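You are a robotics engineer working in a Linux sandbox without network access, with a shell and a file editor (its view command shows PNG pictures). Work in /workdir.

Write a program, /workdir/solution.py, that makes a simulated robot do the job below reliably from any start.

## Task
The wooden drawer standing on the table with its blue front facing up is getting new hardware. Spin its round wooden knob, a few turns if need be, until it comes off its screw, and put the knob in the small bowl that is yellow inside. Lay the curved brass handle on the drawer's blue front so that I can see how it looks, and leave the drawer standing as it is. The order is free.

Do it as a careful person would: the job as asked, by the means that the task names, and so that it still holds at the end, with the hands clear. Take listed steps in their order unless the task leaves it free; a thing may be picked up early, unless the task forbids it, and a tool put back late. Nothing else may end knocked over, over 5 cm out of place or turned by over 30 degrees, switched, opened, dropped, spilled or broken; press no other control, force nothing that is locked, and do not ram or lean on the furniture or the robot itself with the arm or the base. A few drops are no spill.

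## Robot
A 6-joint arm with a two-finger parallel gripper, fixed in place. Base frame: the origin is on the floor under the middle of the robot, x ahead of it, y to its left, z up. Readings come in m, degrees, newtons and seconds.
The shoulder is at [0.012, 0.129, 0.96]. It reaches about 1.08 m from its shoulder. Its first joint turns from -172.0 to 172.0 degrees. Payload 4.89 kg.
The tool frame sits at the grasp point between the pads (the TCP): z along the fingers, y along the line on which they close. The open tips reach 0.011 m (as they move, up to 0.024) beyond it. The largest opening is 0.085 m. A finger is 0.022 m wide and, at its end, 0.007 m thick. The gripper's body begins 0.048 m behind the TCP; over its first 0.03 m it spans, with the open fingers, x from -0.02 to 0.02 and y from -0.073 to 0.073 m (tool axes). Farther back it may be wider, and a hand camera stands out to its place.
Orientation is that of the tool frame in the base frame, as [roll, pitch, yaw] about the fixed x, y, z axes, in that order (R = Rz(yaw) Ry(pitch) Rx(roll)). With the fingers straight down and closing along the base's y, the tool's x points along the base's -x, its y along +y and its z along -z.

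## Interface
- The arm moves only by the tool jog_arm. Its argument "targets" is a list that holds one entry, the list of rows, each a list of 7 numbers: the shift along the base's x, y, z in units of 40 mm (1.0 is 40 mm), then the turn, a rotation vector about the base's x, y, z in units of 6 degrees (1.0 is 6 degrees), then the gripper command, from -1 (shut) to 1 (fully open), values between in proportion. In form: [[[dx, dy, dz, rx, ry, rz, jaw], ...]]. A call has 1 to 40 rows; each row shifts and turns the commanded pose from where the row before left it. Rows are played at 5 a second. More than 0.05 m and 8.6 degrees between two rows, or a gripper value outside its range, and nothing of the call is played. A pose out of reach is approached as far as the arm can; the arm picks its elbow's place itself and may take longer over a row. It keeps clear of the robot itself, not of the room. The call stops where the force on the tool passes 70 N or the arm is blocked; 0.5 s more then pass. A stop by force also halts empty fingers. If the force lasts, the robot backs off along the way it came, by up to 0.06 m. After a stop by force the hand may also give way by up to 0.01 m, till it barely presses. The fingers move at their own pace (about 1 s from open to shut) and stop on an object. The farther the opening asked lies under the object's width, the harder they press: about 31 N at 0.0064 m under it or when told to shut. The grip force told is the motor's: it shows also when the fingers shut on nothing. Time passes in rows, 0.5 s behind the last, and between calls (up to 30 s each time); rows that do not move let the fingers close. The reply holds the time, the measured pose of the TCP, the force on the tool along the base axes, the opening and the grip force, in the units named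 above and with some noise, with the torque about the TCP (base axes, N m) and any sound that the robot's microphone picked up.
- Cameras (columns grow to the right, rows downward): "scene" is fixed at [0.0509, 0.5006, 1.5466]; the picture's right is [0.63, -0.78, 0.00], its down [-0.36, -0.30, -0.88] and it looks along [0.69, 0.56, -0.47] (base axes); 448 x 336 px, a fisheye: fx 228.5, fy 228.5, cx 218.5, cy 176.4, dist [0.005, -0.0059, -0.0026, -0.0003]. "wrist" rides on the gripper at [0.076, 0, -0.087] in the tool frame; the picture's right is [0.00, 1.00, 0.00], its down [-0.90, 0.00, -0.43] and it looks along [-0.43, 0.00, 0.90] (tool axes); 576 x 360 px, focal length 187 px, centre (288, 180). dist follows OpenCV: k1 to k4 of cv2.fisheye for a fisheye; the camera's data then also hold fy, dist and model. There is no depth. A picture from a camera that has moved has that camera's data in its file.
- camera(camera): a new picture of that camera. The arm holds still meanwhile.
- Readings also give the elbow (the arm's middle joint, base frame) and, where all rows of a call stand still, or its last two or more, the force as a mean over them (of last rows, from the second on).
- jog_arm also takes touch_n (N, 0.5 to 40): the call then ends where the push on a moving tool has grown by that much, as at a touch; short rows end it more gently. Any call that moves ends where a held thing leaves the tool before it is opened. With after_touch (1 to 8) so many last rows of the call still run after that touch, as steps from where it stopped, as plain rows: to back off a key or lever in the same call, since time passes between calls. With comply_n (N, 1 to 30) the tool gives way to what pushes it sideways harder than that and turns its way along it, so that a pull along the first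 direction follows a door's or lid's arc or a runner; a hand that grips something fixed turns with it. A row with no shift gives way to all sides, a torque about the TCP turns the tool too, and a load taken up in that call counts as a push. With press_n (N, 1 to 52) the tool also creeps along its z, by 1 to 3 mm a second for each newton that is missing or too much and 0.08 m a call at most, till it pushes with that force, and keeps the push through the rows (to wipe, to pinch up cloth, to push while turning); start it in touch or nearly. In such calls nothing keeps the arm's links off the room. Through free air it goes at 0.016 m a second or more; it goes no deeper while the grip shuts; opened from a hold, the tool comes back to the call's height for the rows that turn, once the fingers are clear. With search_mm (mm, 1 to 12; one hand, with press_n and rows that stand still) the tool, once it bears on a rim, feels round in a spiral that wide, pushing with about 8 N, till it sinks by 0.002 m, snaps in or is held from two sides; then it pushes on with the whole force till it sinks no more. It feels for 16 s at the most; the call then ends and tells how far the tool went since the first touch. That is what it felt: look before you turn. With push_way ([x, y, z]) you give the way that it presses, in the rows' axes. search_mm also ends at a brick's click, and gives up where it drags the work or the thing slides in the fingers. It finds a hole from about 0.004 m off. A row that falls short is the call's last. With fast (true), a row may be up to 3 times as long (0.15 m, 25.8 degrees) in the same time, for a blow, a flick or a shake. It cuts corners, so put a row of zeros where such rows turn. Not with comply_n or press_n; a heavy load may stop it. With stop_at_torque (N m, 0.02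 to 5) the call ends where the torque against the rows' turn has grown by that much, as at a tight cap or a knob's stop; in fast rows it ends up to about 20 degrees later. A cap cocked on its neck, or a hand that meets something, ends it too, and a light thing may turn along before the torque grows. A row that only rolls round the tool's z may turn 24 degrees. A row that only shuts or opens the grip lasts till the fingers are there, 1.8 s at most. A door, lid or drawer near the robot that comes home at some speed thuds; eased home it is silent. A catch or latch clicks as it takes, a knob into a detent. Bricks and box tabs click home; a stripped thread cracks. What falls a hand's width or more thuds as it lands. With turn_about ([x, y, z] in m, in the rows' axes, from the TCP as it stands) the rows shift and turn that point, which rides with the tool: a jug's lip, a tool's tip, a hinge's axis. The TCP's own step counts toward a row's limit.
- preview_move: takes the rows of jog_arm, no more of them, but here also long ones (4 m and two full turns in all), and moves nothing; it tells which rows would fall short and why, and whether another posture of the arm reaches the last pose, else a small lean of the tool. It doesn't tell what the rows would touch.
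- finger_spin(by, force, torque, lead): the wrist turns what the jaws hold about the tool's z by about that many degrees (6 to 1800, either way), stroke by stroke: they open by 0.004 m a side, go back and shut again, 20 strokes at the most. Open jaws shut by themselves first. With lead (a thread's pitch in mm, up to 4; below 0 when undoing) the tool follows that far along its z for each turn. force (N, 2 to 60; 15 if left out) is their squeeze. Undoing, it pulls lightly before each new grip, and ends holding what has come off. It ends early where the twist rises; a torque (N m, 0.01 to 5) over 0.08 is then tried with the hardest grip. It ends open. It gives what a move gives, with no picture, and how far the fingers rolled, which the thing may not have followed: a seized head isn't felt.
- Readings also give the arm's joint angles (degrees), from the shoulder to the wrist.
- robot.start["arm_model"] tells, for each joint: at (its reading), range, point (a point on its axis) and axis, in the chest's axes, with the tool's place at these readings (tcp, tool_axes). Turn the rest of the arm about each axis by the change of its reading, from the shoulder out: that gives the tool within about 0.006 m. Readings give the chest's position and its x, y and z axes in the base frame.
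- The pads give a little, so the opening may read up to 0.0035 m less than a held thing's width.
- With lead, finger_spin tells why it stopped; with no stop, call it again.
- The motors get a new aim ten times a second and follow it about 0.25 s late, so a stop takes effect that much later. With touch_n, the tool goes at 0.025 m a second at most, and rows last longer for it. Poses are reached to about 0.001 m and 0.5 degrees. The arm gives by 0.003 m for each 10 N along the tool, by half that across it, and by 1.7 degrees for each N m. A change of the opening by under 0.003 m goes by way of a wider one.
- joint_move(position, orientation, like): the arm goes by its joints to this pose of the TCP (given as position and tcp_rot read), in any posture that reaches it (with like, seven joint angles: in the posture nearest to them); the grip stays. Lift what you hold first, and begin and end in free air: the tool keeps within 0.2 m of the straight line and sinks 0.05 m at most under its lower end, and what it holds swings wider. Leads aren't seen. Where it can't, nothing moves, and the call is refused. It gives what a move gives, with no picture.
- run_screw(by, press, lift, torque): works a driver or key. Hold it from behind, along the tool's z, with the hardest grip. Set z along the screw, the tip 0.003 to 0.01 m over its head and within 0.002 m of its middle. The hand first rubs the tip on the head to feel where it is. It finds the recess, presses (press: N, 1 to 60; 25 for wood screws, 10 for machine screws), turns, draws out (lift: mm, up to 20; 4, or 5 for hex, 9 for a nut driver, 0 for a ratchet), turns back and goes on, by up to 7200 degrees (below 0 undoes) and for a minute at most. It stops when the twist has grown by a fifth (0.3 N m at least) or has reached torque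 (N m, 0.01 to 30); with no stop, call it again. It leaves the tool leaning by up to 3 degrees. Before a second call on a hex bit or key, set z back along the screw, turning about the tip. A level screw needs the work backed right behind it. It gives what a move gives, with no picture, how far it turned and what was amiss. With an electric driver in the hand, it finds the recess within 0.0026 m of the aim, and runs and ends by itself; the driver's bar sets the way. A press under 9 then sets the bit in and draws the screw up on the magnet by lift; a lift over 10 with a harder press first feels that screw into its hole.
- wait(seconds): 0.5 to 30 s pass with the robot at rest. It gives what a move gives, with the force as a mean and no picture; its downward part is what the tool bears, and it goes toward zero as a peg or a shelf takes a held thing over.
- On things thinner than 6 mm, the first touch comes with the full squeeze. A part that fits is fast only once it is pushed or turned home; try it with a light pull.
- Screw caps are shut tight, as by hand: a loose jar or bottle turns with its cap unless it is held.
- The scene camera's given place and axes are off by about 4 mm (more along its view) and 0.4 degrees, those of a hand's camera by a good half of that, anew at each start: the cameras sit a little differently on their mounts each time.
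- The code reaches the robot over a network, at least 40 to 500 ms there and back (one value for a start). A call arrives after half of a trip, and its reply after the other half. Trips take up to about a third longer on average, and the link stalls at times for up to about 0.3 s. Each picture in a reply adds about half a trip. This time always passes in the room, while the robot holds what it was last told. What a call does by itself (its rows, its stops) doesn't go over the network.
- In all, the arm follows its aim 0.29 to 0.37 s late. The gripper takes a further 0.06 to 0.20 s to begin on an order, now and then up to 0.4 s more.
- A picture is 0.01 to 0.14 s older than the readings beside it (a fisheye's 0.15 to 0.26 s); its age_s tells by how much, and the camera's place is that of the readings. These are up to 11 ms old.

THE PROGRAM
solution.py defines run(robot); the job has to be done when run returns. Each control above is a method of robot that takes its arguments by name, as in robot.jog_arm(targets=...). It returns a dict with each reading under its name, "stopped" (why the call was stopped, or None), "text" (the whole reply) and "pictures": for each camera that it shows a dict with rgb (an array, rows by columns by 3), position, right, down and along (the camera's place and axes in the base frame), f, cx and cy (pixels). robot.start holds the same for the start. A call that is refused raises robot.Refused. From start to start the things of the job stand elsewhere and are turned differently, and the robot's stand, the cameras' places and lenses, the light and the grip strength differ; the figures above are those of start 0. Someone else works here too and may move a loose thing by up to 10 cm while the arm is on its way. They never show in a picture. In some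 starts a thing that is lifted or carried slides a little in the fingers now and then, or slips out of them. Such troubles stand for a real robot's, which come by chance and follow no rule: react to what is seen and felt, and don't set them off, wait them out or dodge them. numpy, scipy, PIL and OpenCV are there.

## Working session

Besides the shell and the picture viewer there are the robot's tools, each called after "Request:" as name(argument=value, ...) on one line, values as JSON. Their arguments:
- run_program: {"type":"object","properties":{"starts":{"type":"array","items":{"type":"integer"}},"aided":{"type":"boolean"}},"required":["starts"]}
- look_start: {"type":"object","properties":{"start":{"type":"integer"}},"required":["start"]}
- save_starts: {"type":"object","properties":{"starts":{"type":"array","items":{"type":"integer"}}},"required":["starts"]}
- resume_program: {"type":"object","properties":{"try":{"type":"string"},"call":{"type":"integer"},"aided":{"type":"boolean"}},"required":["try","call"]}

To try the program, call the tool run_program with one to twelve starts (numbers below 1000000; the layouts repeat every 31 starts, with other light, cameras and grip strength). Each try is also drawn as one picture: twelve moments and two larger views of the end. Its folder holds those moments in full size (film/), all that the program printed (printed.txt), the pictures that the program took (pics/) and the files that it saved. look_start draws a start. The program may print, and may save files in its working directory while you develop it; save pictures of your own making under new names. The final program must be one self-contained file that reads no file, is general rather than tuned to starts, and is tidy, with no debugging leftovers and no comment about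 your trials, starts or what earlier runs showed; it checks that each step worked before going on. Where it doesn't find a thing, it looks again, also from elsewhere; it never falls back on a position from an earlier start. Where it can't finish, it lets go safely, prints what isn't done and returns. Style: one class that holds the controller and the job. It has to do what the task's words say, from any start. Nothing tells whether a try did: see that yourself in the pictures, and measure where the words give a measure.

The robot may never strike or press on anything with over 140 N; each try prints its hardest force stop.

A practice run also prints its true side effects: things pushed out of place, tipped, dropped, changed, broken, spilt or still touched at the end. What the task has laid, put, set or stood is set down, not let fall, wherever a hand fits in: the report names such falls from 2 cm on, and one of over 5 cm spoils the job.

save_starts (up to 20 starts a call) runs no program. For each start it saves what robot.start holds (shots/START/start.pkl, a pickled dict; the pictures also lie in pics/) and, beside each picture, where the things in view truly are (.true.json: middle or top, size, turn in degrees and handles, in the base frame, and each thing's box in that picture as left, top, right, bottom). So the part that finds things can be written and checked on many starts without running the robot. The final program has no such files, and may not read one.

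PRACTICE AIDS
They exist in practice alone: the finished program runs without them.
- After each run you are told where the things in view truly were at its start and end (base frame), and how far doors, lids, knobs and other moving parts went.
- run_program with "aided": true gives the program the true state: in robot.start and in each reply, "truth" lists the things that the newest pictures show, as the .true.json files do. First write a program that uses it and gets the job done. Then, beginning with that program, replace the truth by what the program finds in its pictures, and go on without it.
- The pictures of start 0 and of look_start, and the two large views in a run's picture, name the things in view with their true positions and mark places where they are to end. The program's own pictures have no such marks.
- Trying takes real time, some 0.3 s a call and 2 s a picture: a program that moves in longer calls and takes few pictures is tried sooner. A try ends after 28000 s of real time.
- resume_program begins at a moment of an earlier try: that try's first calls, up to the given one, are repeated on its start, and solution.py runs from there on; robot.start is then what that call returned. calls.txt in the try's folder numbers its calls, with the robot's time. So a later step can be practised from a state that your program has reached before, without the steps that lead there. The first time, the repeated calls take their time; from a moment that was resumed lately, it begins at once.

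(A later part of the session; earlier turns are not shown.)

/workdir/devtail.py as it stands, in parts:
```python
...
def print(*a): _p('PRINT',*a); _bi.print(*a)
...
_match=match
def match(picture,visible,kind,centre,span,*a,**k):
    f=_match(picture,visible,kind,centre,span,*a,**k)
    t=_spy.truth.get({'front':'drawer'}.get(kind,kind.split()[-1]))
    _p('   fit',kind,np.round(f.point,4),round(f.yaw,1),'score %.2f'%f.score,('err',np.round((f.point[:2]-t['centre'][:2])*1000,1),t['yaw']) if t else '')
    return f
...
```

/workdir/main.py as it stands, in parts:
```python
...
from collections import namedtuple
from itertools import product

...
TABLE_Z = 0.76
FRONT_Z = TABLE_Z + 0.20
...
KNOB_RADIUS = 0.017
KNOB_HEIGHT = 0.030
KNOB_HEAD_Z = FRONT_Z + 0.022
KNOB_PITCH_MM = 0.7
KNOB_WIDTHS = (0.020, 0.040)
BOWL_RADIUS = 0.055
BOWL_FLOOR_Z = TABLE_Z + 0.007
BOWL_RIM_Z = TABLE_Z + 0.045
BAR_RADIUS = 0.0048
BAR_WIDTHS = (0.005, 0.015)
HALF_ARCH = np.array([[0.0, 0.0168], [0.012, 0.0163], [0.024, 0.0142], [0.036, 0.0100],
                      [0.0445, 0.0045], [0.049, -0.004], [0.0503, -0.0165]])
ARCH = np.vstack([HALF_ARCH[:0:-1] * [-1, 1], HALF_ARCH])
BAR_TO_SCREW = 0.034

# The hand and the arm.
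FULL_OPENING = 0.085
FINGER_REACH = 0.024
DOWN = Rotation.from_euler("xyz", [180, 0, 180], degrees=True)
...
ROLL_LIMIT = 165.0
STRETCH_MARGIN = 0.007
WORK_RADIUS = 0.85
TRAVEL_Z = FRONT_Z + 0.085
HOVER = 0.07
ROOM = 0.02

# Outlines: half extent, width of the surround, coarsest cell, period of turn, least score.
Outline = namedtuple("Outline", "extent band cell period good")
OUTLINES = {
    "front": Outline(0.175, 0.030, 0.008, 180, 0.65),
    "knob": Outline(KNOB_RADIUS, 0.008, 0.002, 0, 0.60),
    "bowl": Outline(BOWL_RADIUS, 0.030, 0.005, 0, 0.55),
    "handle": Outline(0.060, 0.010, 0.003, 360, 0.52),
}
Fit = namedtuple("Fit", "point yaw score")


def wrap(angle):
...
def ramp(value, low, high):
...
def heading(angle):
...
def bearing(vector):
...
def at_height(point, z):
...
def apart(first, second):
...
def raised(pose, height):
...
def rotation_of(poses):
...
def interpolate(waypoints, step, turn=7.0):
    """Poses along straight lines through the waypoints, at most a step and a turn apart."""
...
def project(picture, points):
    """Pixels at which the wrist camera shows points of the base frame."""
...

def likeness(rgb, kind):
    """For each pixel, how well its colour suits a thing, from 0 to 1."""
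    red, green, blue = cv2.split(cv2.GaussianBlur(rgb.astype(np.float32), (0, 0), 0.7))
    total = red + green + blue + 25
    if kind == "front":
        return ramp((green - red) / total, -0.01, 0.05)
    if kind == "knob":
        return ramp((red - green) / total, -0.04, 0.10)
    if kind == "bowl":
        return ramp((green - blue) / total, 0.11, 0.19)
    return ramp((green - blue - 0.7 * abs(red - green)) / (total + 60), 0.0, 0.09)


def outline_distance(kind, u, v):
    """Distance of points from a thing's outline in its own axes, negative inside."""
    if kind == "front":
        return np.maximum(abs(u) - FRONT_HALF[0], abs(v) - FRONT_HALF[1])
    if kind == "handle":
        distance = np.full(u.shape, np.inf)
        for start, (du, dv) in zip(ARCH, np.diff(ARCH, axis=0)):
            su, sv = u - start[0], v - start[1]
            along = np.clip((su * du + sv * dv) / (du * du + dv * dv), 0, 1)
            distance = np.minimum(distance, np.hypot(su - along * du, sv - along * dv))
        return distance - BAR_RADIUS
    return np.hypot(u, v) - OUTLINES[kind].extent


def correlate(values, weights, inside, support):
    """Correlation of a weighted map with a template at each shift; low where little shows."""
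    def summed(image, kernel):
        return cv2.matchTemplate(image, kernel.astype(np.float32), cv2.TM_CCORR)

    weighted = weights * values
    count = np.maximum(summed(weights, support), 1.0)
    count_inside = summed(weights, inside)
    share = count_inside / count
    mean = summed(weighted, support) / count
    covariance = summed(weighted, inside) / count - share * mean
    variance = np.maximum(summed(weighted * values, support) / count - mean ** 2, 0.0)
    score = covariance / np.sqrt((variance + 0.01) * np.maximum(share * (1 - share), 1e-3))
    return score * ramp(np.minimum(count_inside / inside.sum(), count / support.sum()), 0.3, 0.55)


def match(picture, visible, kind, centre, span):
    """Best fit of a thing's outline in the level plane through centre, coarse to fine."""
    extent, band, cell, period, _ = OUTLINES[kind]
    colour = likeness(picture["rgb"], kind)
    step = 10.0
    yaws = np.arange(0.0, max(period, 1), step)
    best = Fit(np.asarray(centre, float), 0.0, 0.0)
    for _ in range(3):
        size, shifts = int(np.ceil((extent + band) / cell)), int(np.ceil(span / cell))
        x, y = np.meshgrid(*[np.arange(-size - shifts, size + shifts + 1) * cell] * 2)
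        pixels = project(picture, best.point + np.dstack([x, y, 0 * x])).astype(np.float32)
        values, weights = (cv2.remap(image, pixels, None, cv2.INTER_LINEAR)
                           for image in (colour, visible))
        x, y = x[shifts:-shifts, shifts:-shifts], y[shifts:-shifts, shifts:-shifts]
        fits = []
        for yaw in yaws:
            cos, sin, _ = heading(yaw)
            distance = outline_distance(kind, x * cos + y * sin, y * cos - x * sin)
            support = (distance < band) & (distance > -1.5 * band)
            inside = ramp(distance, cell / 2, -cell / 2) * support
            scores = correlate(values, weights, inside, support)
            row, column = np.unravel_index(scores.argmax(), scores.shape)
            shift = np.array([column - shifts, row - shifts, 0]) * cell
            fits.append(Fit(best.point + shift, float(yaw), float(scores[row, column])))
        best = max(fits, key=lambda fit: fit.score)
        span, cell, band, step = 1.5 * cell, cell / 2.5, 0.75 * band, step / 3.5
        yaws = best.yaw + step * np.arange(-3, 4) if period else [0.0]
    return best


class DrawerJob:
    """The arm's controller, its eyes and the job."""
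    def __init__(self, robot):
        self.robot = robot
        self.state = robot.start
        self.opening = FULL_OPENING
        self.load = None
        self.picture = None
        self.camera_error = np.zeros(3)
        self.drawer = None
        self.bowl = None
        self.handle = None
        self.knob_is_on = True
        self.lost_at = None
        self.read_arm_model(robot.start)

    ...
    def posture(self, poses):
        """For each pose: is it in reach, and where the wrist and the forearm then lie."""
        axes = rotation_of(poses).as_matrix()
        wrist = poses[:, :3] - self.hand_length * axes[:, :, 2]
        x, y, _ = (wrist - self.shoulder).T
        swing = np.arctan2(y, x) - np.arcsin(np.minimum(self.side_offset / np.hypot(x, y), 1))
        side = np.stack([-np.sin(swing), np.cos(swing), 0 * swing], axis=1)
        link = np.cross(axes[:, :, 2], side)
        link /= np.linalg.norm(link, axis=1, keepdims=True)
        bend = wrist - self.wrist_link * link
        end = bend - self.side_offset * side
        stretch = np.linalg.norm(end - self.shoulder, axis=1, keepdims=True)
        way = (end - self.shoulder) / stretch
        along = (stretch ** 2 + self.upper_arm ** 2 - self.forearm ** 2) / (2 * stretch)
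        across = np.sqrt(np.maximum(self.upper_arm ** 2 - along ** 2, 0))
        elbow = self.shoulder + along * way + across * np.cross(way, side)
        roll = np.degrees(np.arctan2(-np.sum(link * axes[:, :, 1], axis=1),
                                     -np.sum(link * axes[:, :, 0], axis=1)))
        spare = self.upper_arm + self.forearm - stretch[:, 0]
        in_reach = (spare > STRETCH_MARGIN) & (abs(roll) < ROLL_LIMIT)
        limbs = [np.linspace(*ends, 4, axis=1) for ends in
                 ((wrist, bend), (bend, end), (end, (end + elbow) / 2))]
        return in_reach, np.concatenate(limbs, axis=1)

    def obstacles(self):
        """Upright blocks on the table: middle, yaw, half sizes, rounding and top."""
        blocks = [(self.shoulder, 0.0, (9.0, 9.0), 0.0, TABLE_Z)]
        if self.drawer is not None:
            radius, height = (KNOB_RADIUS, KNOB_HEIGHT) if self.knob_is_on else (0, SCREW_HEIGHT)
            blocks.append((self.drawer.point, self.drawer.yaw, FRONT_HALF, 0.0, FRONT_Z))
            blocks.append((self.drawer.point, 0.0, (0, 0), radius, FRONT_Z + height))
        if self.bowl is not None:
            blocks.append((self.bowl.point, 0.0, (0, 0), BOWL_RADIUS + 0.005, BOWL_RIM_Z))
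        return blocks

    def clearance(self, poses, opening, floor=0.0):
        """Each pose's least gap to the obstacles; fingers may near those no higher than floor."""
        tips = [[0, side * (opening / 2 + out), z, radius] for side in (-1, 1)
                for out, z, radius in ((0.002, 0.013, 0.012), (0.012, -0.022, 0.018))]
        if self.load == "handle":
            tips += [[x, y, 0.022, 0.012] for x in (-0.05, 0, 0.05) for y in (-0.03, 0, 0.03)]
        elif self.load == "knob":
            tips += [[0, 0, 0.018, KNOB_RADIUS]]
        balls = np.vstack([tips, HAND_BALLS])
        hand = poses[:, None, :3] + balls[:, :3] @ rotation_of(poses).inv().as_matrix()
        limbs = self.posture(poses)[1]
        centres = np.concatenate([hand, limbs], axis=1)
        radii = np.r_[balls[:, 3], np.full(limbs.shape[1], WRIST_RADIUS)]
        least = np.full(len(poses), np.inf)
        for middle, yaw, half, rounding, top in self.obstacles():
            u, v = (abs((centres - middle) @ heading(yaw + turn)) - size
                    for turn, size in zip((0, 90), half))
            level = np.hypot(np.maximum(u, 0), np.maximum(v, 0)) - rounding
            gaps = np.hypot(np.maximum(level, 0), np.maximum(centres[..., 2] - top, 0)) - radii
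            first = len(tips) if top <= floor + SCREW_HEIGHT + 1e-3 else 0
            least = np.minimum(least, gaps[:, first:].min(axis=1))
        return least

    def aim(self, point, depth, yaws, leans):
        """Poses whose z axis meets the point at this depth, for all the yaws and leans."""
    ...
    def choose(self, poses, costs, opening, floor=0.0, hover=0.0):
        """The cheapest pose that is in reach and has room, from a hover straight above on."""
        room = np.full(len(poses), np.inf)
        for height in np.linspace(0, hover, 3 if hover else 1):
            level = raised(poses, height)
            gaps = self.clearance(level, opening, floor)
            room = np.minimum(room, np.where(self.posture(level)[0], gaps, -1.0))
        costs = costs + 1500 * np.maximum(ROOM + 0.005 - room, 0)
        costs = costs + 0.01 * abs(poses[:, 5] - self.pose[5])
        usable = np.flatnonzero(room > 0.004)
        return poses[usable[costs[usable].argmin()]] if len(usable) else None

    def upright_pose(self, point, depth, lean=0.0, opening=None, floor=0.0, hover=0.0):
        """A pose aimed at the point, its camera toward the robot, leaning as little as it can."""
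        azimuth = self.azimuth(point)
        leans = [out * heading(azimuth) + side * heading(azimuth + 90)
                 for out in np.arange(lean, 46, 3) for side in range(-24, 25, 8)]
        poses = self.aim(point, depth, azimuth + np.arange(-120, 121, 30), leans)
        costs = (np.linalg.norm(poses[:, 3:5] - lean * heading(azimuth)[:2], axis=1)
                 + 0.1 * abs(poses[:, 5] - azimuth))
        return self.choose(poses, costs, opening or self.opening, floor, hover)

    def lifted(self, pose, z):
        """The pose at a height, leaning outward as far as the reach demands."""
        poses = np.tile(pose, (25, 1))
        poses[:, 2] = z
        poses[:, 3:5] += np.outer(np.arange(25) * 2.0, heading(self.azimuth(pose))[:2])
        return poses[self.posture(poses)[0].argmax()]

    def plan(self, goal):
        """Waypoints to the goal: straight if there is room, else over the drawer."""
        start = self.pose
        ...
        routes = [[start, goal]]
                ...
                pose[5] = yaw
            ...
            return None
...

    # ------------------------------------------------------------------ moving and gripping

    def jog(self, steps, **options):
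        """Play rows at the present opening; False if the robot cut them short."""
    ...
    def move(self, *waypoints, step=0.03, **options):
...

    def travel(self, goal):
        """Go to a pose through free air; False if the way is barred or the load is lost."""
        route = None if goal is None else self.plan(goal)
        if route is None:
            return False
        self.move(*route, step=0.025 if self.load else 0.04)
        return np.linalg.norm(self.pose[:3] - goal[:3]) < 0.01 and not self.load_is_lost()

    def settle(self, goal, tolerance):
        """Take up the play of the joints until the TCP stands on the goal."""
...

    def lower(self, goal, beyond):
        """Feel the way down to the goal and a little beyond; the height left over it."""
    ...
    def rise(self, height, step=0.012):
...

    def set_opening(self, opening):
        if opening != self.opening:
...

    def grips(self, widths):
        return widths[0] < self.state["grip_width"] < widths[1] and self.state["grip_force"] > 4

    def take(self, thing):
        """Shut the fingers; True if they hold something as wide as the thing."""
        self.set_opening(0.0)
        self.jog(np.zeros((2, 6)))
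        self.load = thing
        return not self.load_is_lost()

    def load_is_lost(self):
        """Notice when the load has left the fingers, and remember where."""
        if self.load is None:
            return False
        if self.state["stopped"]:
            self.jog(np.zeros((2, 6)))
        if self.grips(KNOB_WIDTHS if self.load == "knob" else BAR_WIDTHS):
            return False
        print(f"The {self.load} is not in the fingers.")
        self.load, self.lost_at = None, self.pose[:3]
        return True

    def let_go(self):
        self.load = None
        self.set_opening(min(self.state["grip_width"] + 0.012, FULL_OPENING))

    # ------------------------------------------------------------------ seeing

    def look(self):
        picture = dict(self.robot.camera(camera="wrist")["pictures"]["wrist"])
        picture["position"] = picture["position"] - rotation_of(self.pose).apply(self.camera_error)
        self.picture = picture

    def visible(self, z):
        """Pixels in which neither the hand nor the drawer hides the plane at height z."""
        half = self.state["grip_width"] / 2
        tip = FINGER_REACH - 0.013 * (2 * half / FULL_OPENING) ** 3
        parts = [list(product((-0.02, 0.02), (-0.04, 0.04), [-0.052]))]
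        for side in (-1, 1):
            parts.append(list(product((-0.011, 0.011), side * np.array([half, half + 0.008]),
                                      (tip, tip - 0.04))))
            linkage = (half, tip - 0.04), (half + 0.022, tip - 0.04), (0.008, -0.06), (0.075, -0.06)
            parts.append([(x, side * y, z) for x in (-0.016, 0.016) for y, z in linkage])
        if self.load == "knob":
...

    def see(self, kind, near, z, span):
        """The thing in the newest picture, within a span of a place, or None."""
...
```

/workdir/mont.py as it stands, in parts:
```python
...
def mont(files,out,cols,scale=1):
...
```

```bash
cd /workdir && cp main.py main_v1.py && python3 - <<'E'
s=open('main.py').read()
def rep(a,b,n=1):
    global s
    assert s.count(a)==n,(a,s.count(a)); s=s.replace(a,b)
def between(a,b,new):
    global s
    i=s.index(a); j=s.index(b,i); s=s[:i]+new+s[j:]

rep("from itertools import product","from itertools import combinations_with_replacement, product")
rep("KNOB_WIDTHS = (0.020, 0.040)\n","")
rep("BAR_WIDTHS = (0.005, 0.015)\n","")
rep("BAR_TO_SCREW = 0.034\n",'''BAR_TO_SCREW = 0.034
SEEN_HEIGHT = {"knob": KNOB_HEIGHT / 2, "handle": BAR_RADIUS, "bowl": BOWL_RIM_Z - TABLE_Z}
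HELD_WIDTHS = {"knob": (0.020, 0.040), "handle": (0.005, 0.015)}
PINCH_OPENING = {"knob": 0.054, "handle": 0.026}
''')
between("# Outlines: half","Fit = namedtuple",'''# Outlines: half extent, width of the surround, coarsest cell, period of turn,
# the contrast that counts as noise, and the least score of a find.
Outline = namedtuple("Outline", "extent band cell period noise good")
OUTLINES = {
    "front": Outline(0.175, 0.030, 0.008, 180, 0.10, 0.65),
    "mounted knob": Outline(KNOB_RADIUS, 0.008, 0.002, 0, 0.10, 0.60),
    "knob": Outline(KNOB_RADIUS, 0.018, 0.003, 0, 0.25, 0.48),
    "bowl": Outline(BOWL_RADIUS, 0.030, 0.005, 0, 0.10, 0.55),
    "handle": Outline(0.060, 0.010, 0.003, 360, 0.10, 0.52),
}
''')
between("def likeness(","def outline_distance",'''def likeness(rgb, kind, knob_colour):
    """For each pixel, how well its colour suits a thing, from 0 to 1."""
    red, green, blue = cv2.split(cv2.GaussianBlur(rgb.astype(np.float32), (0, 0), 0.7))
    total = red + green + blue + 25
    if kind == "front":
        return ramp((green - red) / total, -0.01, 0.05)
    if kind == "mounted knob":
        return ramp((red - green) / total, -0.04, 0.10)
    if kind == "bowl":
        return ramp((green - blue) / total, 0.11, 0.19)
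    if kind == "handle":
        return ramp((green - blue - 0.7 * abs(red - green)) / (total + 60), 0.0, 0.09)
    # A loose knob is brighter than the table and duller than orange plastic.
    brown = red - green - np.maximum(green - blue - 0.8 * (red - green), 0)
    depth = brown / max(knob_colour[0] - knob_colour[1], 10.0)
    light = red / max(knob_colour[0], 30.0) * ramp(brown / total, 0.03, 0.09)
    return (ramp(depth + 0.7 * light, 0.6, 1.15) * ramp(depth, 1.6, 1.3)).astype(np.float32)


''')
rep("def correlate(values, weights, inside, support):","def correlate(values, weights, inside, support, noise):")
rep("np.sqrt((variance + 0.01) * np.maximum","np.sqrt((variance + noise ** 2) * np.maximum")
rep("def match(picture, visible, kind, centre, span):","def match(picture, colour, visible, kind, centre, span):")
rep('''    extent, band, cell, period, _ = OUTLINES[kind]
    colour = likeness(picture["rgb"], kind)
''','''    extent, band, cell, period, noise, _ = OUTLINES[kind]
''')
rep("correlate(values, weights, inside, support)\n","correlate(values, weights, inside, support, noise)\n")
between("        self.load = None\n        self.picture","        self.read_arm_model",'''        self.load = None
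        self.taken_at = None
        self.picture = None
        self.camera_error = np.zeros(3)
        self.drawer = None
        self.known = {"knob": None, "bowl": None, "handle": None}
        self.knob_colour = None
        self.knob_is_on = True
''')
rep('''"""For each pose: is it in reach, and where the wrist and the forearm then lie."""''','''"""For each pose: the reach to spare, and points along the wrist and the forearm."""''')
rep('''        in_reach = (spare > STRETCH_MARGIN) & (abs(roll) < ROLL_LIMIT)
''','')
rep("return in_reach, np.concatenate(limbs, axis=1)","return np.where(abs(roll) < ROLL_LIMIT, spare, -1.0), np.concatenate(limbs, axis=1)")
rep('''        if self.bowl is not None:
            blocks.append((self.bowl.point, 0.0, (0, 0), BOWL_RADIUS + 0.005, BOWL_RIM_Z))
''','''        if self.known["bowl"] is not None:
            blocks.append((self.known["bowl"].point, 0.0, (0, 0), BOWL_RADIUS + 0.005, BOWL_RIM_Z))
''')
rep('''            tips += [[x, y, 0.022, 0.012] for x in (-0.05, 0, 0.05) for y in (-0.03, 0, 0.03)]
        elif self.load == "knob":
            tips += [[0, 0, 0.018, KNOB_RADIUS]]''','''            tips += [[x, y, 0.022, 0.022] for x in (-0.05, 0, 0.05) for y in (-0.025, 0.025)]
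        elif self.load == "knob":
            tips += [[0, 0, 0.016, KNOB_RADIUS]]''')
rep("np.where(self.posture(level)[0], gaps, -1.0))","np.where(self.posture(level)[0] > STRETCH_MARGIN, gaps, -1.0))")
rep('''    def upright_pose(self, point, depth, lean=0.0, opening=None, floor=0.0, hover=0.0):''','''    def upright_pose(self, point, depth, opening, lean=0.0, floor=0.0, hover=0.0):''')
rep("opening or self.opening, floor, hover)","opening, floor, hover)")
rep("return poses[self.posture(poses)[0].argmax()]","return poses[np.argmax(self.posture(poses)[0] > STRETCH_MARGIN)]")
between("    def plan(self, goal):","    # ------------------------------------------------------------------ moving",'''    def routes(self, goal):
        """Ways to the goal, the shortest first; with a load, those that keep it lowest."""
        start = self.pose
        routes = [[start, goal]]
        shares = combinations_with_replacement(np.linspace(0, 1, 8), 2)
        for ends, high in product(shares, (max(start[2], goal[2]), TRAVEL_Z)):
            up, down = (start + share * (goal - start) for share in ends)
            up[2], up[5], down[2], down[5] = start[2], start[5], goal[2], goal[5]
            over = [raised(up, high - up[2]), raised(down, high - down[2])]
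            routes += [[start, *over, goal], [start, up, *over, down, goal]]

        def cost(route):
            points = interpolate(route, 0.03)[:, :3]
            heights = (points[1:, 2] + points[:-1, 2]) / 2 - TABLE_Z
            lengths = np.linalg.norm(np.diff(points, axis=0), axis=1)
            return round(lengths @ heights ** (2 if self.load else 0), 6)

        return sorted(routes, key=cost)

    def plan(self, goal):
        """Waypoints of the first route that is in reach and leaves room, else of the roomiest."""
        ends = np.array([self.pose, goal])
        end_gaps = self.clearance(ends, self.opening)
        best, best_slack = None, -np.inf
        for route in self.routes(goal):
            route = [self.lifted(pose, pose[2]) for pose in route[1:-1]] + [goal]
            path = interpolate([ends[0], *route], 0.01)
            gaps = self.clearance(path, self.opening)
            from_ends = np.linalg.norm(path[:, None, :3] - ends[:, :3], axis=2)
            wanted = np.minimum(ROOM, (end_gaps + 0.2 * from_ends).min(axis=1)) - 0.002
            slack = min((gaps - wanted).min(), self.posture(path)[0].min() - 0.002)
            if slack >= 0:
                return route
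            if slack > best_slack and gaps.min() > min(0.003, end_gaps.min() - 0.002):
                best, best_slack = route, slack
        return best

''')
between("    def travel(self, goal):","    def settle(",'''    def travel(self, goal):
        """Go to a pose through free air; False if the way is barred or the load is lost."""
        route = None if goal is None else self.plan(goal)
        if route is None:
            return False
        self.move(*route, step=0.012 if self.load else 0.035)
        return not self.load_is_lost() and np.linalg.norm(self.pose[:3] - goal[:3]) < 0.01

''')
between("    def lower(self","    def set_opening",'''    def lower(self, goal):
        """Feel the way down to the goal; how far over it the touch came (infinite if none)."""
        if self.move(raised(goal, 0.016), step=0.005, touch_n=5):
            self.settle(raised(goal, 0.016), 0.0015)
        for force in (2, 4, 6):
            if self.load_is_lost() or self.move(raised(goal, -0.012), step=0.001, touch_n=force):
                return np.inf
            if self.pose[2] - goal[2] < 0.006:
                break
        return self.pose[2] - goal[2]

    def rise_to(self, z):
        self.move(self.lifted(self.pose, z), step=0.008)
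        self.load_is_lost()

''')
between("    def grips(self","    def visible(self",'''    def take(self, thing):
        """Shut the fingers; True if they hold something as wide as the thing."""
        self.set_opening(0.0)
        self.jog(np.zeros((2, 6)))
        self.load, self.taken_at = thing, self.pose
        return not self.load_is_lost()

    def forget_load(self):
        """The load has left the hand: it is to be looked for from here."""
        self.known[self.load] = Fit(self.pose[:3], 0.0, 0.0)
        self.load = None

    def load_is_lost(self):
        if self.load is None:
            return False
        if self.state["stopped"]:
            self.jog(np.zeros((2, 6)))
        narrowest, widest = HELD_WIDTHS[self.load]
        if narrowest < self.state["grip_width"] < widest and self.state["grip_force"] > 4:
            return False
        print(f"The {self.load} is not in the fingers; looking for it.")
        self.forget_load()
        return True

    def let_go(self):
        self.forget_load()
        self.set_opening(self.state["grip_width"] + 0.012)

    def set_down(self, goal, leeway):
        """From over the goal, lower the load until it bears within a leeway, let go and rise."""
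        borne = self.lower(goal) < leeway and not self.load_is_lost()
        if borne:
            self.let_go()
        self.rise_to(goal[2] + HOVER)
        return borne

    def give_back(self):
        """Set a load that can't be delivered down where it was taken up."""
        if self.load and self.travel(self.lifted(self.taken_at, self.taken_at[2] + HOVER)):
            self.set_down(self.taken_at, HOVER)

    def hover_over(self, thing, plan_grip):
        """Hover until a close look shows a loose thing where it was expected."""
        for _ in range(5):
            before = self.known[thing]
            grip = plan_grip(before)
            self.set_opening(PINCH_OPENING[thing])
            if grip is None or not self.travel(self.lifted(grip, grip[2] + HOVER)):
                return False
            if self.clearance(self.pose[None], 0.07)[0] > 0.005:
                self.set_opening(0.07)
            self.look()
            fit = self.see(thing, before.point, before.point[2], 0.14)
            if fit is None:
                return False
            self.known[thing] = fit
            if apart(fit.point, before.point) < 0.012 and abs(wrap(fit.yaw - before.yaw)) < 8:
                return True
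        return False

    def pinch(self, thing, plan_grip):
        """Take a loose thing between the fingertips, which feel for what it lies on."""
        grip = plan_grip(self.known[thing]) if self.hover_over(thing, plan_grip) else None
        if grip is None:
            return False
        self.set_opening(PINCH_OPENING[thing])
        if not self.travel(raised(grip, 0.04)):
            return False
        if self.lower(grip) < 0.009:
            self.move(raised(self.pose, 0.0005))
            if self.take(thing):
                return True
        self.set_opening(PINCH_OPENING[thing])
        self.rise_to(grip[2] + HOVER)
        return False

    # ------------------------------------------------------------------ seeing

    def look(self):
        picture = dict(self.robot.camera(camera="wrist")["pictures"]["wrist"])
        picture["position"] = picture["position"] - rotation_of(self.pose).apply(self.camera_error)
        self.picture = picture

''')
i=s.index("    def see(self, kind")
s=s[:i]+'''    def off_front(self, points):
        """How far points lie outside the front's outline, seen from above."""
        offsets, yaw = points - self.drawer.point, self.drawer.yaw
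        return outline_distance("front", offsets @ heading(yaw), offsets @ heading(yaw + 90))

    def see(self, kind, near, z, span):
        """The thing in the newest picture, within a span of a place, or None."""
        colour = likeness(self.picture["rgb"], kind, self.knob_colour)
        fit = match(self.picture, colour, self.visible(z), kind, at_height(near, z), span)
        return fit if fit.score >= OUTLINES[kind].good else None

    def look_at(self, point, distance, lean):
        """Take a picture of a place from above; False if the arm didn't get there."""
        if not self.travel(self.upright_pose(point, distance, FULL_OPENING, lean)):
            return False
        if self.load is None:
            self.set_opening(FULL_OPENING)
        self.look()
        return True

    def find_drawer(self):
        """Pan until the blue front shows; note the bowl and the handle if they show too."""
        first = self.azimuth(self.pose)
        for turn in (0, 35, -35, 70, -70, 105, -105):
            place = at_height(self.shoulder + WORK_RADIUS * heading(first + turn), FRONT_Z)
            if abs(first + turn) > 120 or not self.look_at(place, 0.30, lean=20):
                continue
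            self.drawer = self.see("front", place, FRONT_Z, 0.55)
            if self.drawer is not None and self.check_drawer():
                for thing in ("bowl", "handle"):
                    z = TABLE_Z + SEEN_HEIGHT[thing]
                    self.known[thing] = self.see(thing, self.drawer.point, z, 0.6)
                return True
        return False

    def check_drawer(self):
        """Look at the whole front from above and take its place anew."""
        for distance, lean in ((0.19, 12), (0.28, 20)):
            if self.look_at(self.drawer.point, distance, lean):
                fit = self.see("front", self.drawer.point, FRONT_Z, 0.16)
                if fit is not None:
                    self.drawer = fit
                    return True
        return False

    def search_places(self, last):
        """Where to look: where a thing was last known, then on and around the drawer."""
        middle, yaw, outward = self.drawer.point, self.drawer.yaw, self.azimuth(self.drawer.point)
        near = [middle + along * heading(yaw) + across * heading(yaw + 90)
                for along, across in ((0, 0), (0.26, 0), (-0.26, 0), (0, 0.17), (0, -0.17))]
        far = [middle + side * heading(outward + 90) + out * heading(outward)
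               for side, out in ((-0.35, 0), (0.35, 0), (-0.3, 0.2), (0.3, 0.2), (-0.6, 0), (0.6, 0))]
        if last is None:
            return far + near
        return [last.point] + sorted(near + far, key=lambda place: apart(place, last.point))

    def spot(self, thing, place, distance, span):
        """Look for a loose thing around a place, on the front or the table, whichever is there."""
        on_front = self.off_front(place) < 0
        level = FRONT_Z if on_front else TABLE_Z
        if not self.look_at(at_height(place, level), distance, lean=8):
            return None
        fit = self.see(thing, place, level + SEEN_HEIGHT[thing], span)
        return fit if fit is not None and (self.off_front(fit.point) < 0) == on_front else None

    def find(self, thing):
        """Search for a loose thing; what shows off to the side gets a second, closer look."""
        load = self.load
        for place in self.search_places(self.known[thing]):
            fit = self.spot(thing, place, 0.24, 0.3)
            if fit is not None and apart(fit.point, place) > 0.04:
                fit = self.spot(thing, fit.point, 0.18, 0.12)
            if fit is not None:
                self.known[thing] = fit
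                return True
            if self.load != load:
                break
        return False

    # ------------------------------------------------------------------ the knob

    def locate_mounted_knob(self):
        """The knob's axis, seen from two opposite sides, which also tells the camera's error."""
        self.set_opening(FULL_OPENING)
        azimuth = self.azimuth(self.drawer.point)
        patch = np.array(list(product(*[np.linspace(-0.01, 0.01, 9)] * 2, [0.0])))
        terms, seen, colours = [], [], []
        for yaw in (azimuth + 80, azimuth - 100):
            pose = np.r_[self.drawer.point[:2], 0, 0, 0, yaw]
            if not self.travel(self.lifted(pose, KNOB_HEAD_Z + 0.058)):
                return None
            self.look()
            fit = self.see("mounted knob", self.drawer.point, KNOB_HEAD_Z, 0.02)
            if fit is None:
                return None
            terms.append(np.c_[np.eye(2), rotation_of(self.pose).as_matrix()[:2, :2]])
            seen.append(fit.point[:2])
            columns, rows = project(self.picture, fit.point + patch).astype(int).T
            colours.append(np.median(self.picture["rgb"][rows, columns], axis=0))
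        x, y, *error = np.linalg.solve(np.vstack(terms), np.concatenate(seen))
        if np.hypot(*error) > 0.009:
            return None
        self.camera_error[:2] += error
        self.knob_colour = np.mean(colours, axis=0)
        return np.array([x, y, KNOB_HEAD_Z])

    def spin(self):
        """Undo the knob between the fingers; True once it has come off and is held."""
        for force in (20, 20, 20, 20, 40, 40, 40):
            self.state = self.robot.finger_spin(by=-1080, force=force, torque=0.3,
                                                lead=-KNOB_PITCH_MM)
            if self.state["stopped"]:
                return "come off" in self.state["stopped"]
        return False

    def unscrew_knob(self):
        """Spin the knob off its screw and lift it a little; else see anew where it is."""
        knob = self.locate_mounted_knob()
        if knob is not None:
            grip = np.r_[knob[:2], FRONT_Z + FINGER_REACH + 0.004, 0, 0, self.pose[5]]
            self.set_opening(0.06)
            self.move(raised(grip, 0.034))
            if self.move(grip, step=0.005, touch_n=4):
                self.settle(grip, 0.0007)
                self.look()
                fit = self.see("mounted knob", knob, KNOB_HEAD_Z, 0.012)
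                if fit is not None and apart(fit.point, knob) < 0.005 and self.spin():
                    self.knob_is_on = False
                    self.take("knob")
                    self.taken_at = grip + np.r_[0.09 * heading(self.drawer.yaw), 0, 0, 0]
                    self.rise_to(grip[2] + 0.038)
                    return
            self.set_opening(0.06)
            self.rise_to(grip[2] + 0.06)
        if self.check_drawer() and self.knob_colour is not None:
            self.known["knob"] = self.drawer
            self.knob_is_on = self.find("knob") and self.knob_is_at_screw()

    def knob_is_at_screw(self):
        return apart(self.known["knob"].point, self.drawer.point) < 0.02

    def knob_is_in_bowl(self):
        """Does the picture in which the knob was found show the bowl around it?"""
        knob = self.known["knob"].point
        bowl = self.see("bowl", knob, BOWL_RIM_Z, 0.2)
        self.known["bowl"] = bowl or self.known["bowl"]
        return bowl is not None and knob[2] < BOWL_RIM_Z and apart(bowl.point, knob) < 0.042

    def knob_grip(self, fit):
        """A pose that pinches a loose knob, as upright as its surroundings allow."""
        leans = [np.zeros(3)] + [lean * heading(way)
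                                 for lean in range(5, 46, 5) for way in range(0, 360, 20)]
        poses = self.aim(fit.point, FINGER_REACH - SEEN_HEIGHT["knob"], range(0, 360, 20), leans)
        costs = np.linalg.norm(poses[:, 3:5], axis=1)
        return self.choose(poses, costs, PINCH_OPENING["knob"], fit.point[2] - SEEN_HEIGHT["knob"],
                           0.04)

    def put_knob_in_bowl(self):
        """Carry the knob over the bowl and, if the bowl is still there, set it on its floor."""
        floor = at_height(self.known["bowl"].point, BOWL_FLOOR_Z)
        goal = self.upright_pose(floor, KNOB_HEIGHT - 0.002, 0.045, floor=BOWL_RIM_Z, hover=HOVER)
        bowl = None
        if goal is not None and self.travel(self.lifted(goal, goal[2] + HOVER + 0.01)):
            self.look()
            bowl = self.see("bowl", floor, BOWL_RIM_Z, 0.15)
        if bowl is not None:
            self.known["bowl"] = bowl
            if apart(bowl.point, floor) < 0.015:
                goal[:2] += bowl.point[:2] - floor[:2]
                self.set_down(goal, 0.022)
        elif self.load:
            self.find("bowl")

    def do_knob(self):
        """Unscrew the knob and put it in the bowl; True once it is seen to lie there."""
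        if self.known["bowl"] is None and not self.find("bowl"):
            return False
        for _ in range(ROUNDS):
            if self.load:
                self.put_knob_in_bowl()
            elif self.knob_is_on:
                self.unscrew_knob()
            elif not self.find("knob"):
                return False
            elif self.knob_is_in_bowl():
                return True
            elif self.pinch("knob", self.knob_grip):
                self.rise_to(self.pose[2] + 0.04)
        return False

    # ------------------------------------------------------------------ the handle

    def arch_points(self, fit):
        return fit.point + ARCH @ np.array([heading(fit.yaw), heading(fit.yaw + 90)])

    def bar_grip(self, fit):
        """A pose that pinches the handle's bar, as near its middle and as upright as can be."""
        points = self.arch_points(fit)
        poses, costs = [], []
        for index in range(1, len(points) - 1):
            yaw = bearing(points[index + 1] - points[index - 1])
            along, across = heading(yaw), heading(yaw + 90)
            leans = [pitch * along + roll * across
                     for pitch in range(-36, 37, 4) for roll in range(-12, 13, 4)]
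            options = self.aim(points[index], FINGER_REACH - BAR_RADIUS, (yaw, yaw + 180), leans)
            poses.append(options)
            costs.append(abs(options[:, 3:5] @ along[:2]) + 3 * abs(options[:, 3:5] @ across[:2])
                         + 25 * (index - len(points) // 2) ** 2)
        return self.choose(np.vstack(poses), np.concatenate(costs), PINCH_OPENING["handle"],
                           fit.point[2] - BAR_RADIUS, 0.04)

    def pick_handle(self):
        """Lift the handle by its middle; held nearer an end, draw it to a freer place instead."""
        if not self.pinch("handle", self.bar_grip):
            return
        pose, handle = self.pose, self.known["handle"]
        tips = pose[:3] + rotation_of(pose).apply([0, 0, FINGER_REACH - BAR_RADIUS])
        if abs((tips - handle.point) @ heading(handle.yaw)) > 0.03 and pose[2] < FRONT_Z:
            shifts = np.array([0.07 * heading(way) for way in range(0, 360, 15)])
            places = handle.point + shifts
            spread = abs(np.linalg.norm((places - self.shoulder)[:, :2], axis=1) - WORK_RADIUS)
            costs = 1000 * (spread - 2 * np.minimum(self.off_front(places), 0.13))
            self.forget_load()
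            goal = self.choose(pose + np.pad(shifts, ((0, 0), (0, 3))), costs, 0.012, TABLE_Z)
            if goal is not None:
                self.move(raised(goal, 0.001), step=0.005, touch_n=10)
            self.set_opening(PINCH_OPENING["handle"])
        self.rise_to(pose[2] + HOVER)

    def laying_pose(self):
        """The grip, carried over so that the handle lies along the front, bowed round the screw."""
        handle, grip = self.known["handle"], self.taken_at
        offset = BAR_TO_SCREW - HALF_ARCH[0, 1] + (0.012 if self.knob_is_on else 0.0)
        skews = np.arange(0, 360, 30)
        poses = []
        for yaw in self.drawer.yaw + skews:
            turn = Rotation.from_euler("z", yaw - handle.yaw, degrees=True)
            middle = at_height(self.drawer.point, FRONT_Z + BAR_RADIUS) + offset * heading(yaw + 90)
            poses.append(self.aim(middle + turn.apply(grip[:3] - handle.point), 0.0,
                                  [grip[5] + yaw - handle.yaw], [turn.apply([*grip[3:5], 0])])[0])
        return self.choose(np.array(poses), 100 * abs(np.sin(np.radians(skews))), 0.022,
                           FRONT_Z + KNOB_HEIGHT, 0.03)

    def lay_handle(self):
        """Lay the held handle on the front, after a fresh look at it; True if it was set down."""
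        goal = self.laying_pose() if self.check_drawer() and self.load else None
        return (goal is not None and self.travel(self.lifted(goal, goal[2] + 0.06))
                and self.set_down(goal, 0.04))

    def handle_is_on_front(self):
        handle = self.known["handle"]
        return handle.point[2] > FRONT_Z and self.off_front(self.arch_points(handle)).max() < -0.003

    def do_handle(self):
        """Lay the handle on the front; True once it is seen to lie wholly on it."""
        laid = False
        for _ in range(ROUNDS):
            if self.load:
                laid = self.lay_handle()
            elif not self.find("handle"):
                return False
            elif laid and self.handle_is_on_front():
                return True
            else:
                self.pick_handle()
        return self.load is None and self.find("handle") and self.handle_is_on_front()

    # ------------------------------------------------------------------ the job

    def run(self):
        if not self.find_drawer():
            print("Not done: the drawer was not found, so nothing was moved.")
            return
        for step, result in ((self.do_knob, "the knob is in the bowl"),
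                             (self.do_handle, "the handle lies on the drawer's front")):
            try:
                done = self.load is None and step()
            except self.robot.Refused as refusal:
                print(f"The robot refused a call: {refusal}")
                done = False
            print(f"Done: {result}." if done else f"Not done: it was not seen that {result}.")
            self.give_back()


def run(robot):
    DrawerJob(robot).run()
'''
rep("ROOM = 0.02\n","ROOM = 0.02\nROUNDS = 14\n")
open('main.py','w').write(s)

d=open('devtail.py').read()
d=d.replace("def match(picture,visible,kind,centre,span,*a,**k):\n    f=_match(picture,visible,kind,centre,span,*a,**k)","def match(picture,colour,visible,kind,centre,span):\n    f=_match(picture,colour,visible,kind,centre,span)")
open('devtail.py','w').write(d)
E
python3 -m pyflakes main.py; awk 'length>100' main.py; wc -l main.py; cat main.py devtail.py > solution.py
cat > summ.py <<'E'
import sys,glob,re
for d in sorted(glob.glob(f'runs/{sys.argv[1]}_*')):
    T=open(d+'/trace.txt').read().split('\n')
    fits={}
    for l in T:
        m=re.match(r'   fit ([a-z ]+) \[.*score ([0-9.]+)',l)
        if m: fits.setdefault(m[1],[]).append(m[2][1:])
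    odd=[l[:120] for l in T if ('TRUTH' in l and 'knob' not in l) or 'heard' in l or 'short' in l or 'blocked' in l]
    print(d[5:],' | '.join(k+' '+' '.join(v) for k,v in fits.items()),*['\n     '+o for o in odd])
E
```

```text
               for side, out in ((-0.35, 0), (0.35, 0), (-0.3, 0.2), (0.3, 0.2), (-0.6, 0), (0.6, 0))]
827 main.py
python3.13: No module named pyflakes
```

Request:
run_program(starts=[19,17,24,39,40,41], aided=true)

```text
start 19: the program ran to its end; ended at 317 s after 58 calls; force stops 0; side effects: none; picture: runs/011_start19/film.png
truly, at the start (base frame, m): dresser drawer middle [0.586, 0.582, 0.864], turned -44.0 degrees; old wooden knob middle [0.586, 0.582, 0.975], turned -44.0 degrees; small bowl middle [0.218, 0.972, 0.783], turned -109.0 degrees; curved brass handle middle [0.878, 0.327, 0.765], turned -41.0 degrees
truly, at the end (base frame, m): dresser drawer middle [0.586, 0.582, 0.864], turned -44.0 degrees; old wooden knob middle [0.217, 0.97, 0.782], turned -91.0 degrees; small bowl middle [0.218, 0.972, 0.783], turned -109.0 degrees; curved brass handle middle [0.571, 0.564, 0.965], turned 137.0 degrees
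Done: the knob is in the bowl.
Done: the handle lies on the drawer's front.

start 17: the program ran to its end; ended at 299 s after 62 calls; force stops 0; side effects: none; picture: runs/011_start17/film.png
truly, at the start (base frame, m): dresser drawer middle [0.686, 0.553, 0.864], turned -92.0 degrees; old wooden knob middle [0.686, 0.553, 0.975], turned -92.0 degrees; small bowl middle [0.406, 0.957, 0.783], turned -78.0 degrees; curved brass handle middle [0.888, 0.42, 0.765], turned 105.0 degrees
truly, at the end (base frame, m): dresser drawer middle [0.685, 0.553, 0.864], turned -92.0 degrees; old wooden knob middle [0.396, 0.942, 0.78], turned -162.0 degrees; small bowl middle [0.406, 0.957, 0.783], turned -78.0 degrees; curved brass handle middle [0.662, 0.554, 0.965], turned 88.0 degrees
Done: the knob is in the bowl.
Done: the handle lies on the drawer's front.

start 24: the program ran to its end; ended at 314 s after 62 calls; force stops 0; side effects: none; picture: runs/011_start24/film.png
truly, at the start (base frame, m): dresser drawer middle [0.525, 0.635, 0.864], turned -56.0 degrees; old wooden knob middle [0.525, 0.635, 0.975], turned -56.0 degrees; small bowl middle [0.302, 0.989, 0.783], turned -122.0 degrees; curved brass handle middle [0.789, 0.443, 0.765], turned -3.0 degrees
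truly, at the end (base frame, m): dresser drawer middle [0.524, 0.635, 0.864], turned -56.0 degrees; old wooden knob middle [0.295, 0.972, 0.781], turned -176.0 degrees; small bowl middle [0.302, 0.989, 0.783], turned -122.0 degrees; curved brass handle middle [0.505, 0.623, 0.965], turned 124.0 degrees
Done: the knob is in the bowl.
Done: the handle lies on the drawer's front.

start 39: the program ran to its end; ended at 298 s after 56 calls; force stops 0; side effects: none; picture: runs/011_start39/film.png
truly, at the start (base frame, m): dresser drawer middle [0.622, 0.527, 0.864], turned -74.0 degrees; old wooden knob middle [0.622, 0.527, 0.975], turned -74.0 degrees; small bowl middle [0.349, 0.946, 0.783], turned 98.0 degrees; curved brass handle middle [0.916, 0.218, 0.765], turned 55.0 degrees
truly, at the end (base frame, m): dresser drawer middle [0.618, 0.526, 0.864], turned -75.0 degrees; old wooden knob middle [0.349, 0.945, 0.782], turned -122.0 degrees; small bowl middle [0.349, 0.946, 0.783], turned 98.0 degrees; curved brass handle middle [0.596, 0.522, 0.965], turned 105.0 degrees
Done: the knob is in the bowl.
Done: the handle lies on the drawer's front.

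start 40: the program ran to its end; ended at 294 s after 54 calls; force stops 0; side effects: none; picture: runs/011_start40/film.png
truly, at the start (base frame, m): dresser drawer middle [0.613, 0.487, 0.864], turned 71.0 degrees; old wooden knob middle [0.613, 0.487, 0.975], turned 71.0 degrees; small bowl middle [0.319, 0.696, 0.783], turned -5.0 degrees
truly, at the end (base frame, m): dresser drawer middle [0.613, 0.487, 0.864], turned 71.0 degrees; old wooden knob middle [0.317, 0.696, 0.782], turned 19.0 degrees; small bowl middle [0.319, 0.697, 0.783], turned -5.0 degrees; curved brass handle middle [0.592, 0.493, 0.965], turned 72.0 degrees
Done: the knob is in the bowl.
Done: the handle lies on the drawer's front.

start 41: the program ran to its end; ended at 303 s after 60 calls; force stops 0; side effects: none; picture: runs/011_start41/film.png
truly, at the start (base frame, m): dresser drawer middle [0.611, 0.572, 0.864], turned 124.0 degrees; old wooden knob middle [0.611, 0.572, 0.975], turned 124.0 degrees; small bowl middle [0.418, 0.795, 0.783], turned 116.0 degrees; curved brass handle middle [0.813, 0.283, 0.765], turned -70.0 degrees
truly, at the end (base frame, m): dresser drawer middle [0.612, 0.572, 0.864], turned 124.0 degrees; old wooden knob middle [0.417, 0.793, 0.782], turned 56.0 degrees; small bowl middle [0.418, 0.795, 0.783], turned 116.0 degrees; curved brass handle middle [0.597, 0.56, 0.965], turned 124.0 degrees
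Done: the knob is in the bowl.
Done: the handle lies on the drawer's front.
```

```bash
cd /workdir && python3 summ.py 011; sed -n 20,48p runs/011_start19/trace.txt | cut -c1-200; grep -n "finger_spin\|fit mounted" runs/011_start39/trace.txt | cut -c1-220
```

```text
011_start17 front .89 .87 .79 | bowl .75 .92 .76 | handle .36 .82 .86 .88 .85 | mounted knob .89 .79 .65 | knob .76 
        TRUTH handle [0.888, 0.42, 0.765] -> [0.884, 0.42, 0.765] 104.0 0
011_start19 front .86 .88 .85 | bowl .69 .89 .82 | handle .67 .78 .85 .81 | mounted knob .84 .85 .70 | knob .72
011_start24 front .83 .85 .83 | bowl .75 .80 .77 | handle .67 .70 .77 .83 | mounted knob .81 .81 .67 | knob .48
011_start39 front .90 .89 .85 | bowl .79 .96 .89 | handle .66 .80 .85 .84 | mounted knob .88 .86 .70 | knob .85
011_start40 front .87 .87 .76 | bowl .84 .93 .91 | handle .65 .80 .86 .78 | mounted knob .72 .82 .71 | knob .78
011_start41 front .46 .83 .83 .80 | bowl .83 .94 .93 | handle .63 .70 .84 .82 | mounted knob .84 .82 .69 | knob .85 
        TRUTH handle [0.597, 0.56, 0.969] -> [0.597, 0.56, 0.965] 124.0 0
14 camera #4
   fit mounted knob [0.5841 0.5814 0.982 ] 0.0 score 0.70 ('err', array([-1.9, -0.6]), -44.0)
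15 finger_spin   t=98 [0.5859, 0.5821, 0.9912] [-180.   -0.    8.] q 54.7 -149.5 F [0.1, -0.5, -0.1] w 0.0482 0.1 ['fingers rolled: -960.0', 'strokes: 6'] 
16 finger_spin   t=165 [0.5861, 0.582, 0.9928] [-180.    1.    7.] q 53.7 -148.9 F [-0.6, -1.1, -0.3] w 0.0482 0.1 ['fingers rolled: -720.0', 'strokes: 5'] 
   TRUTH knob [0.586, 0.582, 0.979] -> [0.587, 0.583, 0.984] 14.0 1
17 finger_spin   t=214 [0.5871, 0.5828, 0.9994] [179.   1.   6.] q 51.8 -148.1 F [-0.7, 0.0, -0.6] w 0.0324 28.2 ['fingers rolled: -540.0', 'strokes: 4', 'stopped: it has come off its thread and is st
18 jog_arm 1  t=215 [0.5871, 0.5828, 0.9995] [179.   1.   6.] q 51.8 -148.1 F [-0.1, -0.2, -0.8] w 0.0324 28.2  
19 jog_arm 2  t=216 [0.5871, 0.5828, 0.9995] [179.   1.   6.] q 51.8 -148.1 F [0.5, 0.0, 0.0] w 0.0324 27.4  
20 jog_arm 4  t=218 [0.5857, 0.5828, 1.0258] [179.   1.   6.] q 48.5 -148.1 F [0.8, 0.1, -0.8] w 0.0324 27.4  ('LOAD', array([  0.,   0., -15.]), 1)
21 jog_arm 40  t=227 [0.3005, 0.8747, 0.9222] [180.  14. -99.] q 41.9 -15.4 F [-0.9, 0.2, 0.6] w 0.0324 27.5  ('LOAD', array([  1.,   3., -14.]), 14)
22 jog_arm 11  t=230 [0.2154, 0.9613, 0.873] [-180.   18.  -99.] q 22.8 -8.2 F [-0.3, 0.7, -0.3] w 0.0324 27.7  ('LOAD', array([  2.,   5., -14.]), 19)
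23 camera #5
   fit bowl [0.2161 0.9693 0.805 ] 0.0 score 0.89 ('err', array([-1.9, -2.7]), -109.0)
24 jog_arm 13 5 t=234 [0.2147, 0.9623, 0.8101] [180.  18. -99.] q 25.6 -8.1 F [0.1, 0.2, -0.2] w 0.0324 27.7  ('LOAD', array([  1.,   5., -14.]), 18)
25 jog_arm 1  t=235 [0.214, 0.9612, 0.8096] [180.  18. -99.] q 26.2 -8.1 F [1.0, -1.0, 0.4] w 0.0324 28.0  ('LOAD', array([  1.,   5., -14.]), 18)
26 jog_arm 28 2 t=238 [0.2144, 0.9612, 0.7972] [180.  18. -99.] q 26.7 -8.1 F [-0.4, 0.3, 0.5] w 0.0324 27.9 ['stopped in row 14: the force on the tool changed by as much '] ('LOAD', array([  1.,   5.
27 jog_arm 2  t=240 [0.2144, 0.9612, 0.7972] [180.  18. -99.] q 26.7 -8.1 F [-0.5, -0.1, -0.5] w 0.0324 27.9  ('LOAD', array([  1.,   5., -13.]), 18)
   TRUTH knob [0.215, 0.966, 0.784] -> [0.217, 0.97, 0.782] -91.0 0
28 jog_arm 1  t=241 [0.2144, 0.9612, 0.7973] [180.  18. -99.] q 26.7 -8.1 F [0.2, 0.0, 0.3] w 0.045 0.0  
29 jog_arm 9  t=244 [0.214, 0.962, 0.8636] [180.  18. -99.] q 22.3 -8.1 F [1.0, 0.2, -1.4] w 0.045 0.1  
30 jog_arm 5  t=246 [0.2054, 0.9042, 0.9918] [180.  14. -99.] q 31.6 -8.7 F [1.0, -0.1, -0.1] w 0.045 0.1  
31 jog_arm 1  t=248 [0.2055, 0.9041, 0.9922] [180.  14. -99.] q 31.6 -8.7 F [0.3, -0.6, 0.3] w 0.0846 0.1  
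32 camera #6
   fit knob [0.2162 0.9757 0.775 ] 0.0 score 0.72 ('err', array([-0.8,  5.7]), -91.0)
   fit bowl [0.2162 0.9685 0.805 ] 0.0 score 0.82 ('err', array([-1.8, -3.5]), -109.0)
PRINT Done: the knob is in the bowl.
33 jog_arm 35  t=257 [0.8475, 0.3138, 0.9992] [-180.    8. -158.] q 45.6 -9.5 F [0.1, -0.5, 0.2] w 0.0846 0.1  
34 camera #7
   fit handle [0.8775 0.3242 0.7648] 318.0 score 0.78 ('err', array([-0.5, -2.8]), -41.0)
11:   fit mounted knob [0.6201 0.5251 0.982 ] 0.0 score 0.88 ('err', array([-1.9, -1.9]), -74.0)
14:   fit mounted knob [0.6216 0.5248 0.982 ] 0.0 score 0.86 ('err', array([-0.4, -2.2]), -74.0)
20:   fit mounted knob [0.6209 0.5258 0.982 ] 0.0 score 0.70 ('err', array([-1.1, -1.2]), -74.0)
21:14 finger_spin   t=92 [0.6214, 0.5265, 0.9911] [-180.    0.    3.] q 58.9 -150.0 F [0.1, 0.6, -0.1] w 0.0474 0.1 ['fingers rolled: -960.0', 'strokes: 6'] 
22:15 finger_spin   t=157 [0.621, 0.5266, 0.9934] [179.  -0.   4.] q 58.0 -150.4 F [0.3, 0.0, -0.1] w 0.048 0.0 ['fingers rolled: -720.0', 'strokes: 5'] 
24:16 finger_spin   t=206 [0.6168, 0.5273, 0.9997] [179.  -0.   4.] q 58.2 -150.3 F [-0.4, 0.0, 0.3] w 0.0323 41.0 ['fingers rolled: -540.0', 'strokes: 4', 'stopped: it has come off its thread and is still held'] 
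```

```bash
cd /workdir && cat > replay.py <<'E'
import pickle,numpy as np,cv2,importlib,main as M
def load(run): return pickle.load(open(f'runs/{run}/log.pkl','rb'))
class _R: start=pickle.load(open('shots/0/start.pkl','rb'))
def own(L):
    K=[x for x in L[:9] if abs(x[3]['position'][2]-1.04)<0.004 and x[2]['knob']['tilt']==0][:2]; out=[]
    for x in K:
        a=np.linspace(-0.01,0.01,9); P=np.array([[*x[2]['drawer']['centre'][:2],0.982]+np.array([u,v,0]) for u in a for v in a]); q=M.project(x[1],P).astype(int)
        out.append(np.median(x[1]['rgb'][q[:,1],q[:,0]],axis=0))
    return np.mean(out,axis=0)
def job(entry,load=None,drawer=False,colour=None):
    n,c,t,l=entry; j=M.DrawerJob(_R); j.state=l; j.picture=c; j.load=load; j.knob_colour=colour
    if drawer: j.drawer=M.Fit(M.at_height(t['drawer']['centre'],M.FRONT_Z),t['drawer']['yaw'],1)
    return j
def panel(j,kind,z,rgb=None):
    im=j.picture['rgb'][...,::-1].copy(); v=j.visible(z)
    f=(M.likeness(j.picture['rgb'],kind,j.knob_colour)*255).astype(np.uint8); f=cv2.cvtColor(f,cv2.COLOR_GRAY2BGR); f[v<0.5]=(0,0,120)
    return [im,f]
E
cat > t1.py <<'E'
from replay import *
from mont import mont
import time
ims=[]
for r in ('011_start24','011_start17'):
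    L=load(r); j=job(L[6],colour=own(L)); print(j.knob_colour); ims+=[x[80:230,200:380] for x in panel(j,'knob',0.775)]
mont(ims,'v/a.png',4,2)
for r in ('011_start19','011_start24','011_start40','011_start41'):
    L=load(r); j=job(L[4],'knob',True); j.knob_is_on=False; j.opening=0
    j.state=dict(j.state); j.state['position']=[*j.state['position'][:2],1.026]; j.state['tcp_rot']=[180,0,7]; j.state['joint angles']=[*j.state['joint angles'][:6],-149]
    j.known['bowl']=M.Fit(M.at_height(L[5][2]['bowl']['centre'],M.BOWL_RIM_Z),0,1)
    goal=j.upright_pose(M.at_height(j.known['bowl'].point,M.BOWL_FLOOR_Z),0.028,0.045,floor=M.BOWL_RIM_Z,hover=0.07)
    t=time.time(); route=j.plan(j.lifted(goal,goal[2]+0.08)); print(r,'%.2fs'%(time.time()-t),np.round(j.pose,3)); print(np.round(route,3))
E
python3 t1.py
```

```text
[124.   74.5  41.5]
[100.   59.5  38. ]
011_start19 0.05s [  0.585   0.58    1.026   0.     -0.    187.   ]
[[  0.585   0.58    1.026   0.     -0.    187.   ]
 [  0.48    0.69    1.026   0.825   5.076  80.772]
 [  0.217   0.963   0.874   2.887  17.767  80.772]]
011_start24 0.05s [  0.525   0.635   1.026   0.     -0.    187.   ]
[[  0.525   0.635   1.026   0.     -0.    187.   ]
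 [  0.425   0.782   1.026   9.41    9.611  46.254]
 [  0.292   0.979   0.871  21.957  22.425  46.254]]
011_start40 0.03s [  0.612   0.486   1.026   0.     -0.    187.   ]
[[  0.612   0.486   1.026   0.     -0.    187.   ]
 [  0.57    0.516   1.026   0.     -0.     69.593]
 [  0.319   0.696   0.875   0.      0.     69.593]]
011_start41 0.06s [  0.613   0.569   1.026   0.     -0.    187.   ]
[[  0.613   0.569   1.026   0.     -0.    187.   ]
 [  0.502   0.698   1.026   0.     -0.     65.761]
 [  0.418   0.795   0.875   0.      0.     65.761]]
```

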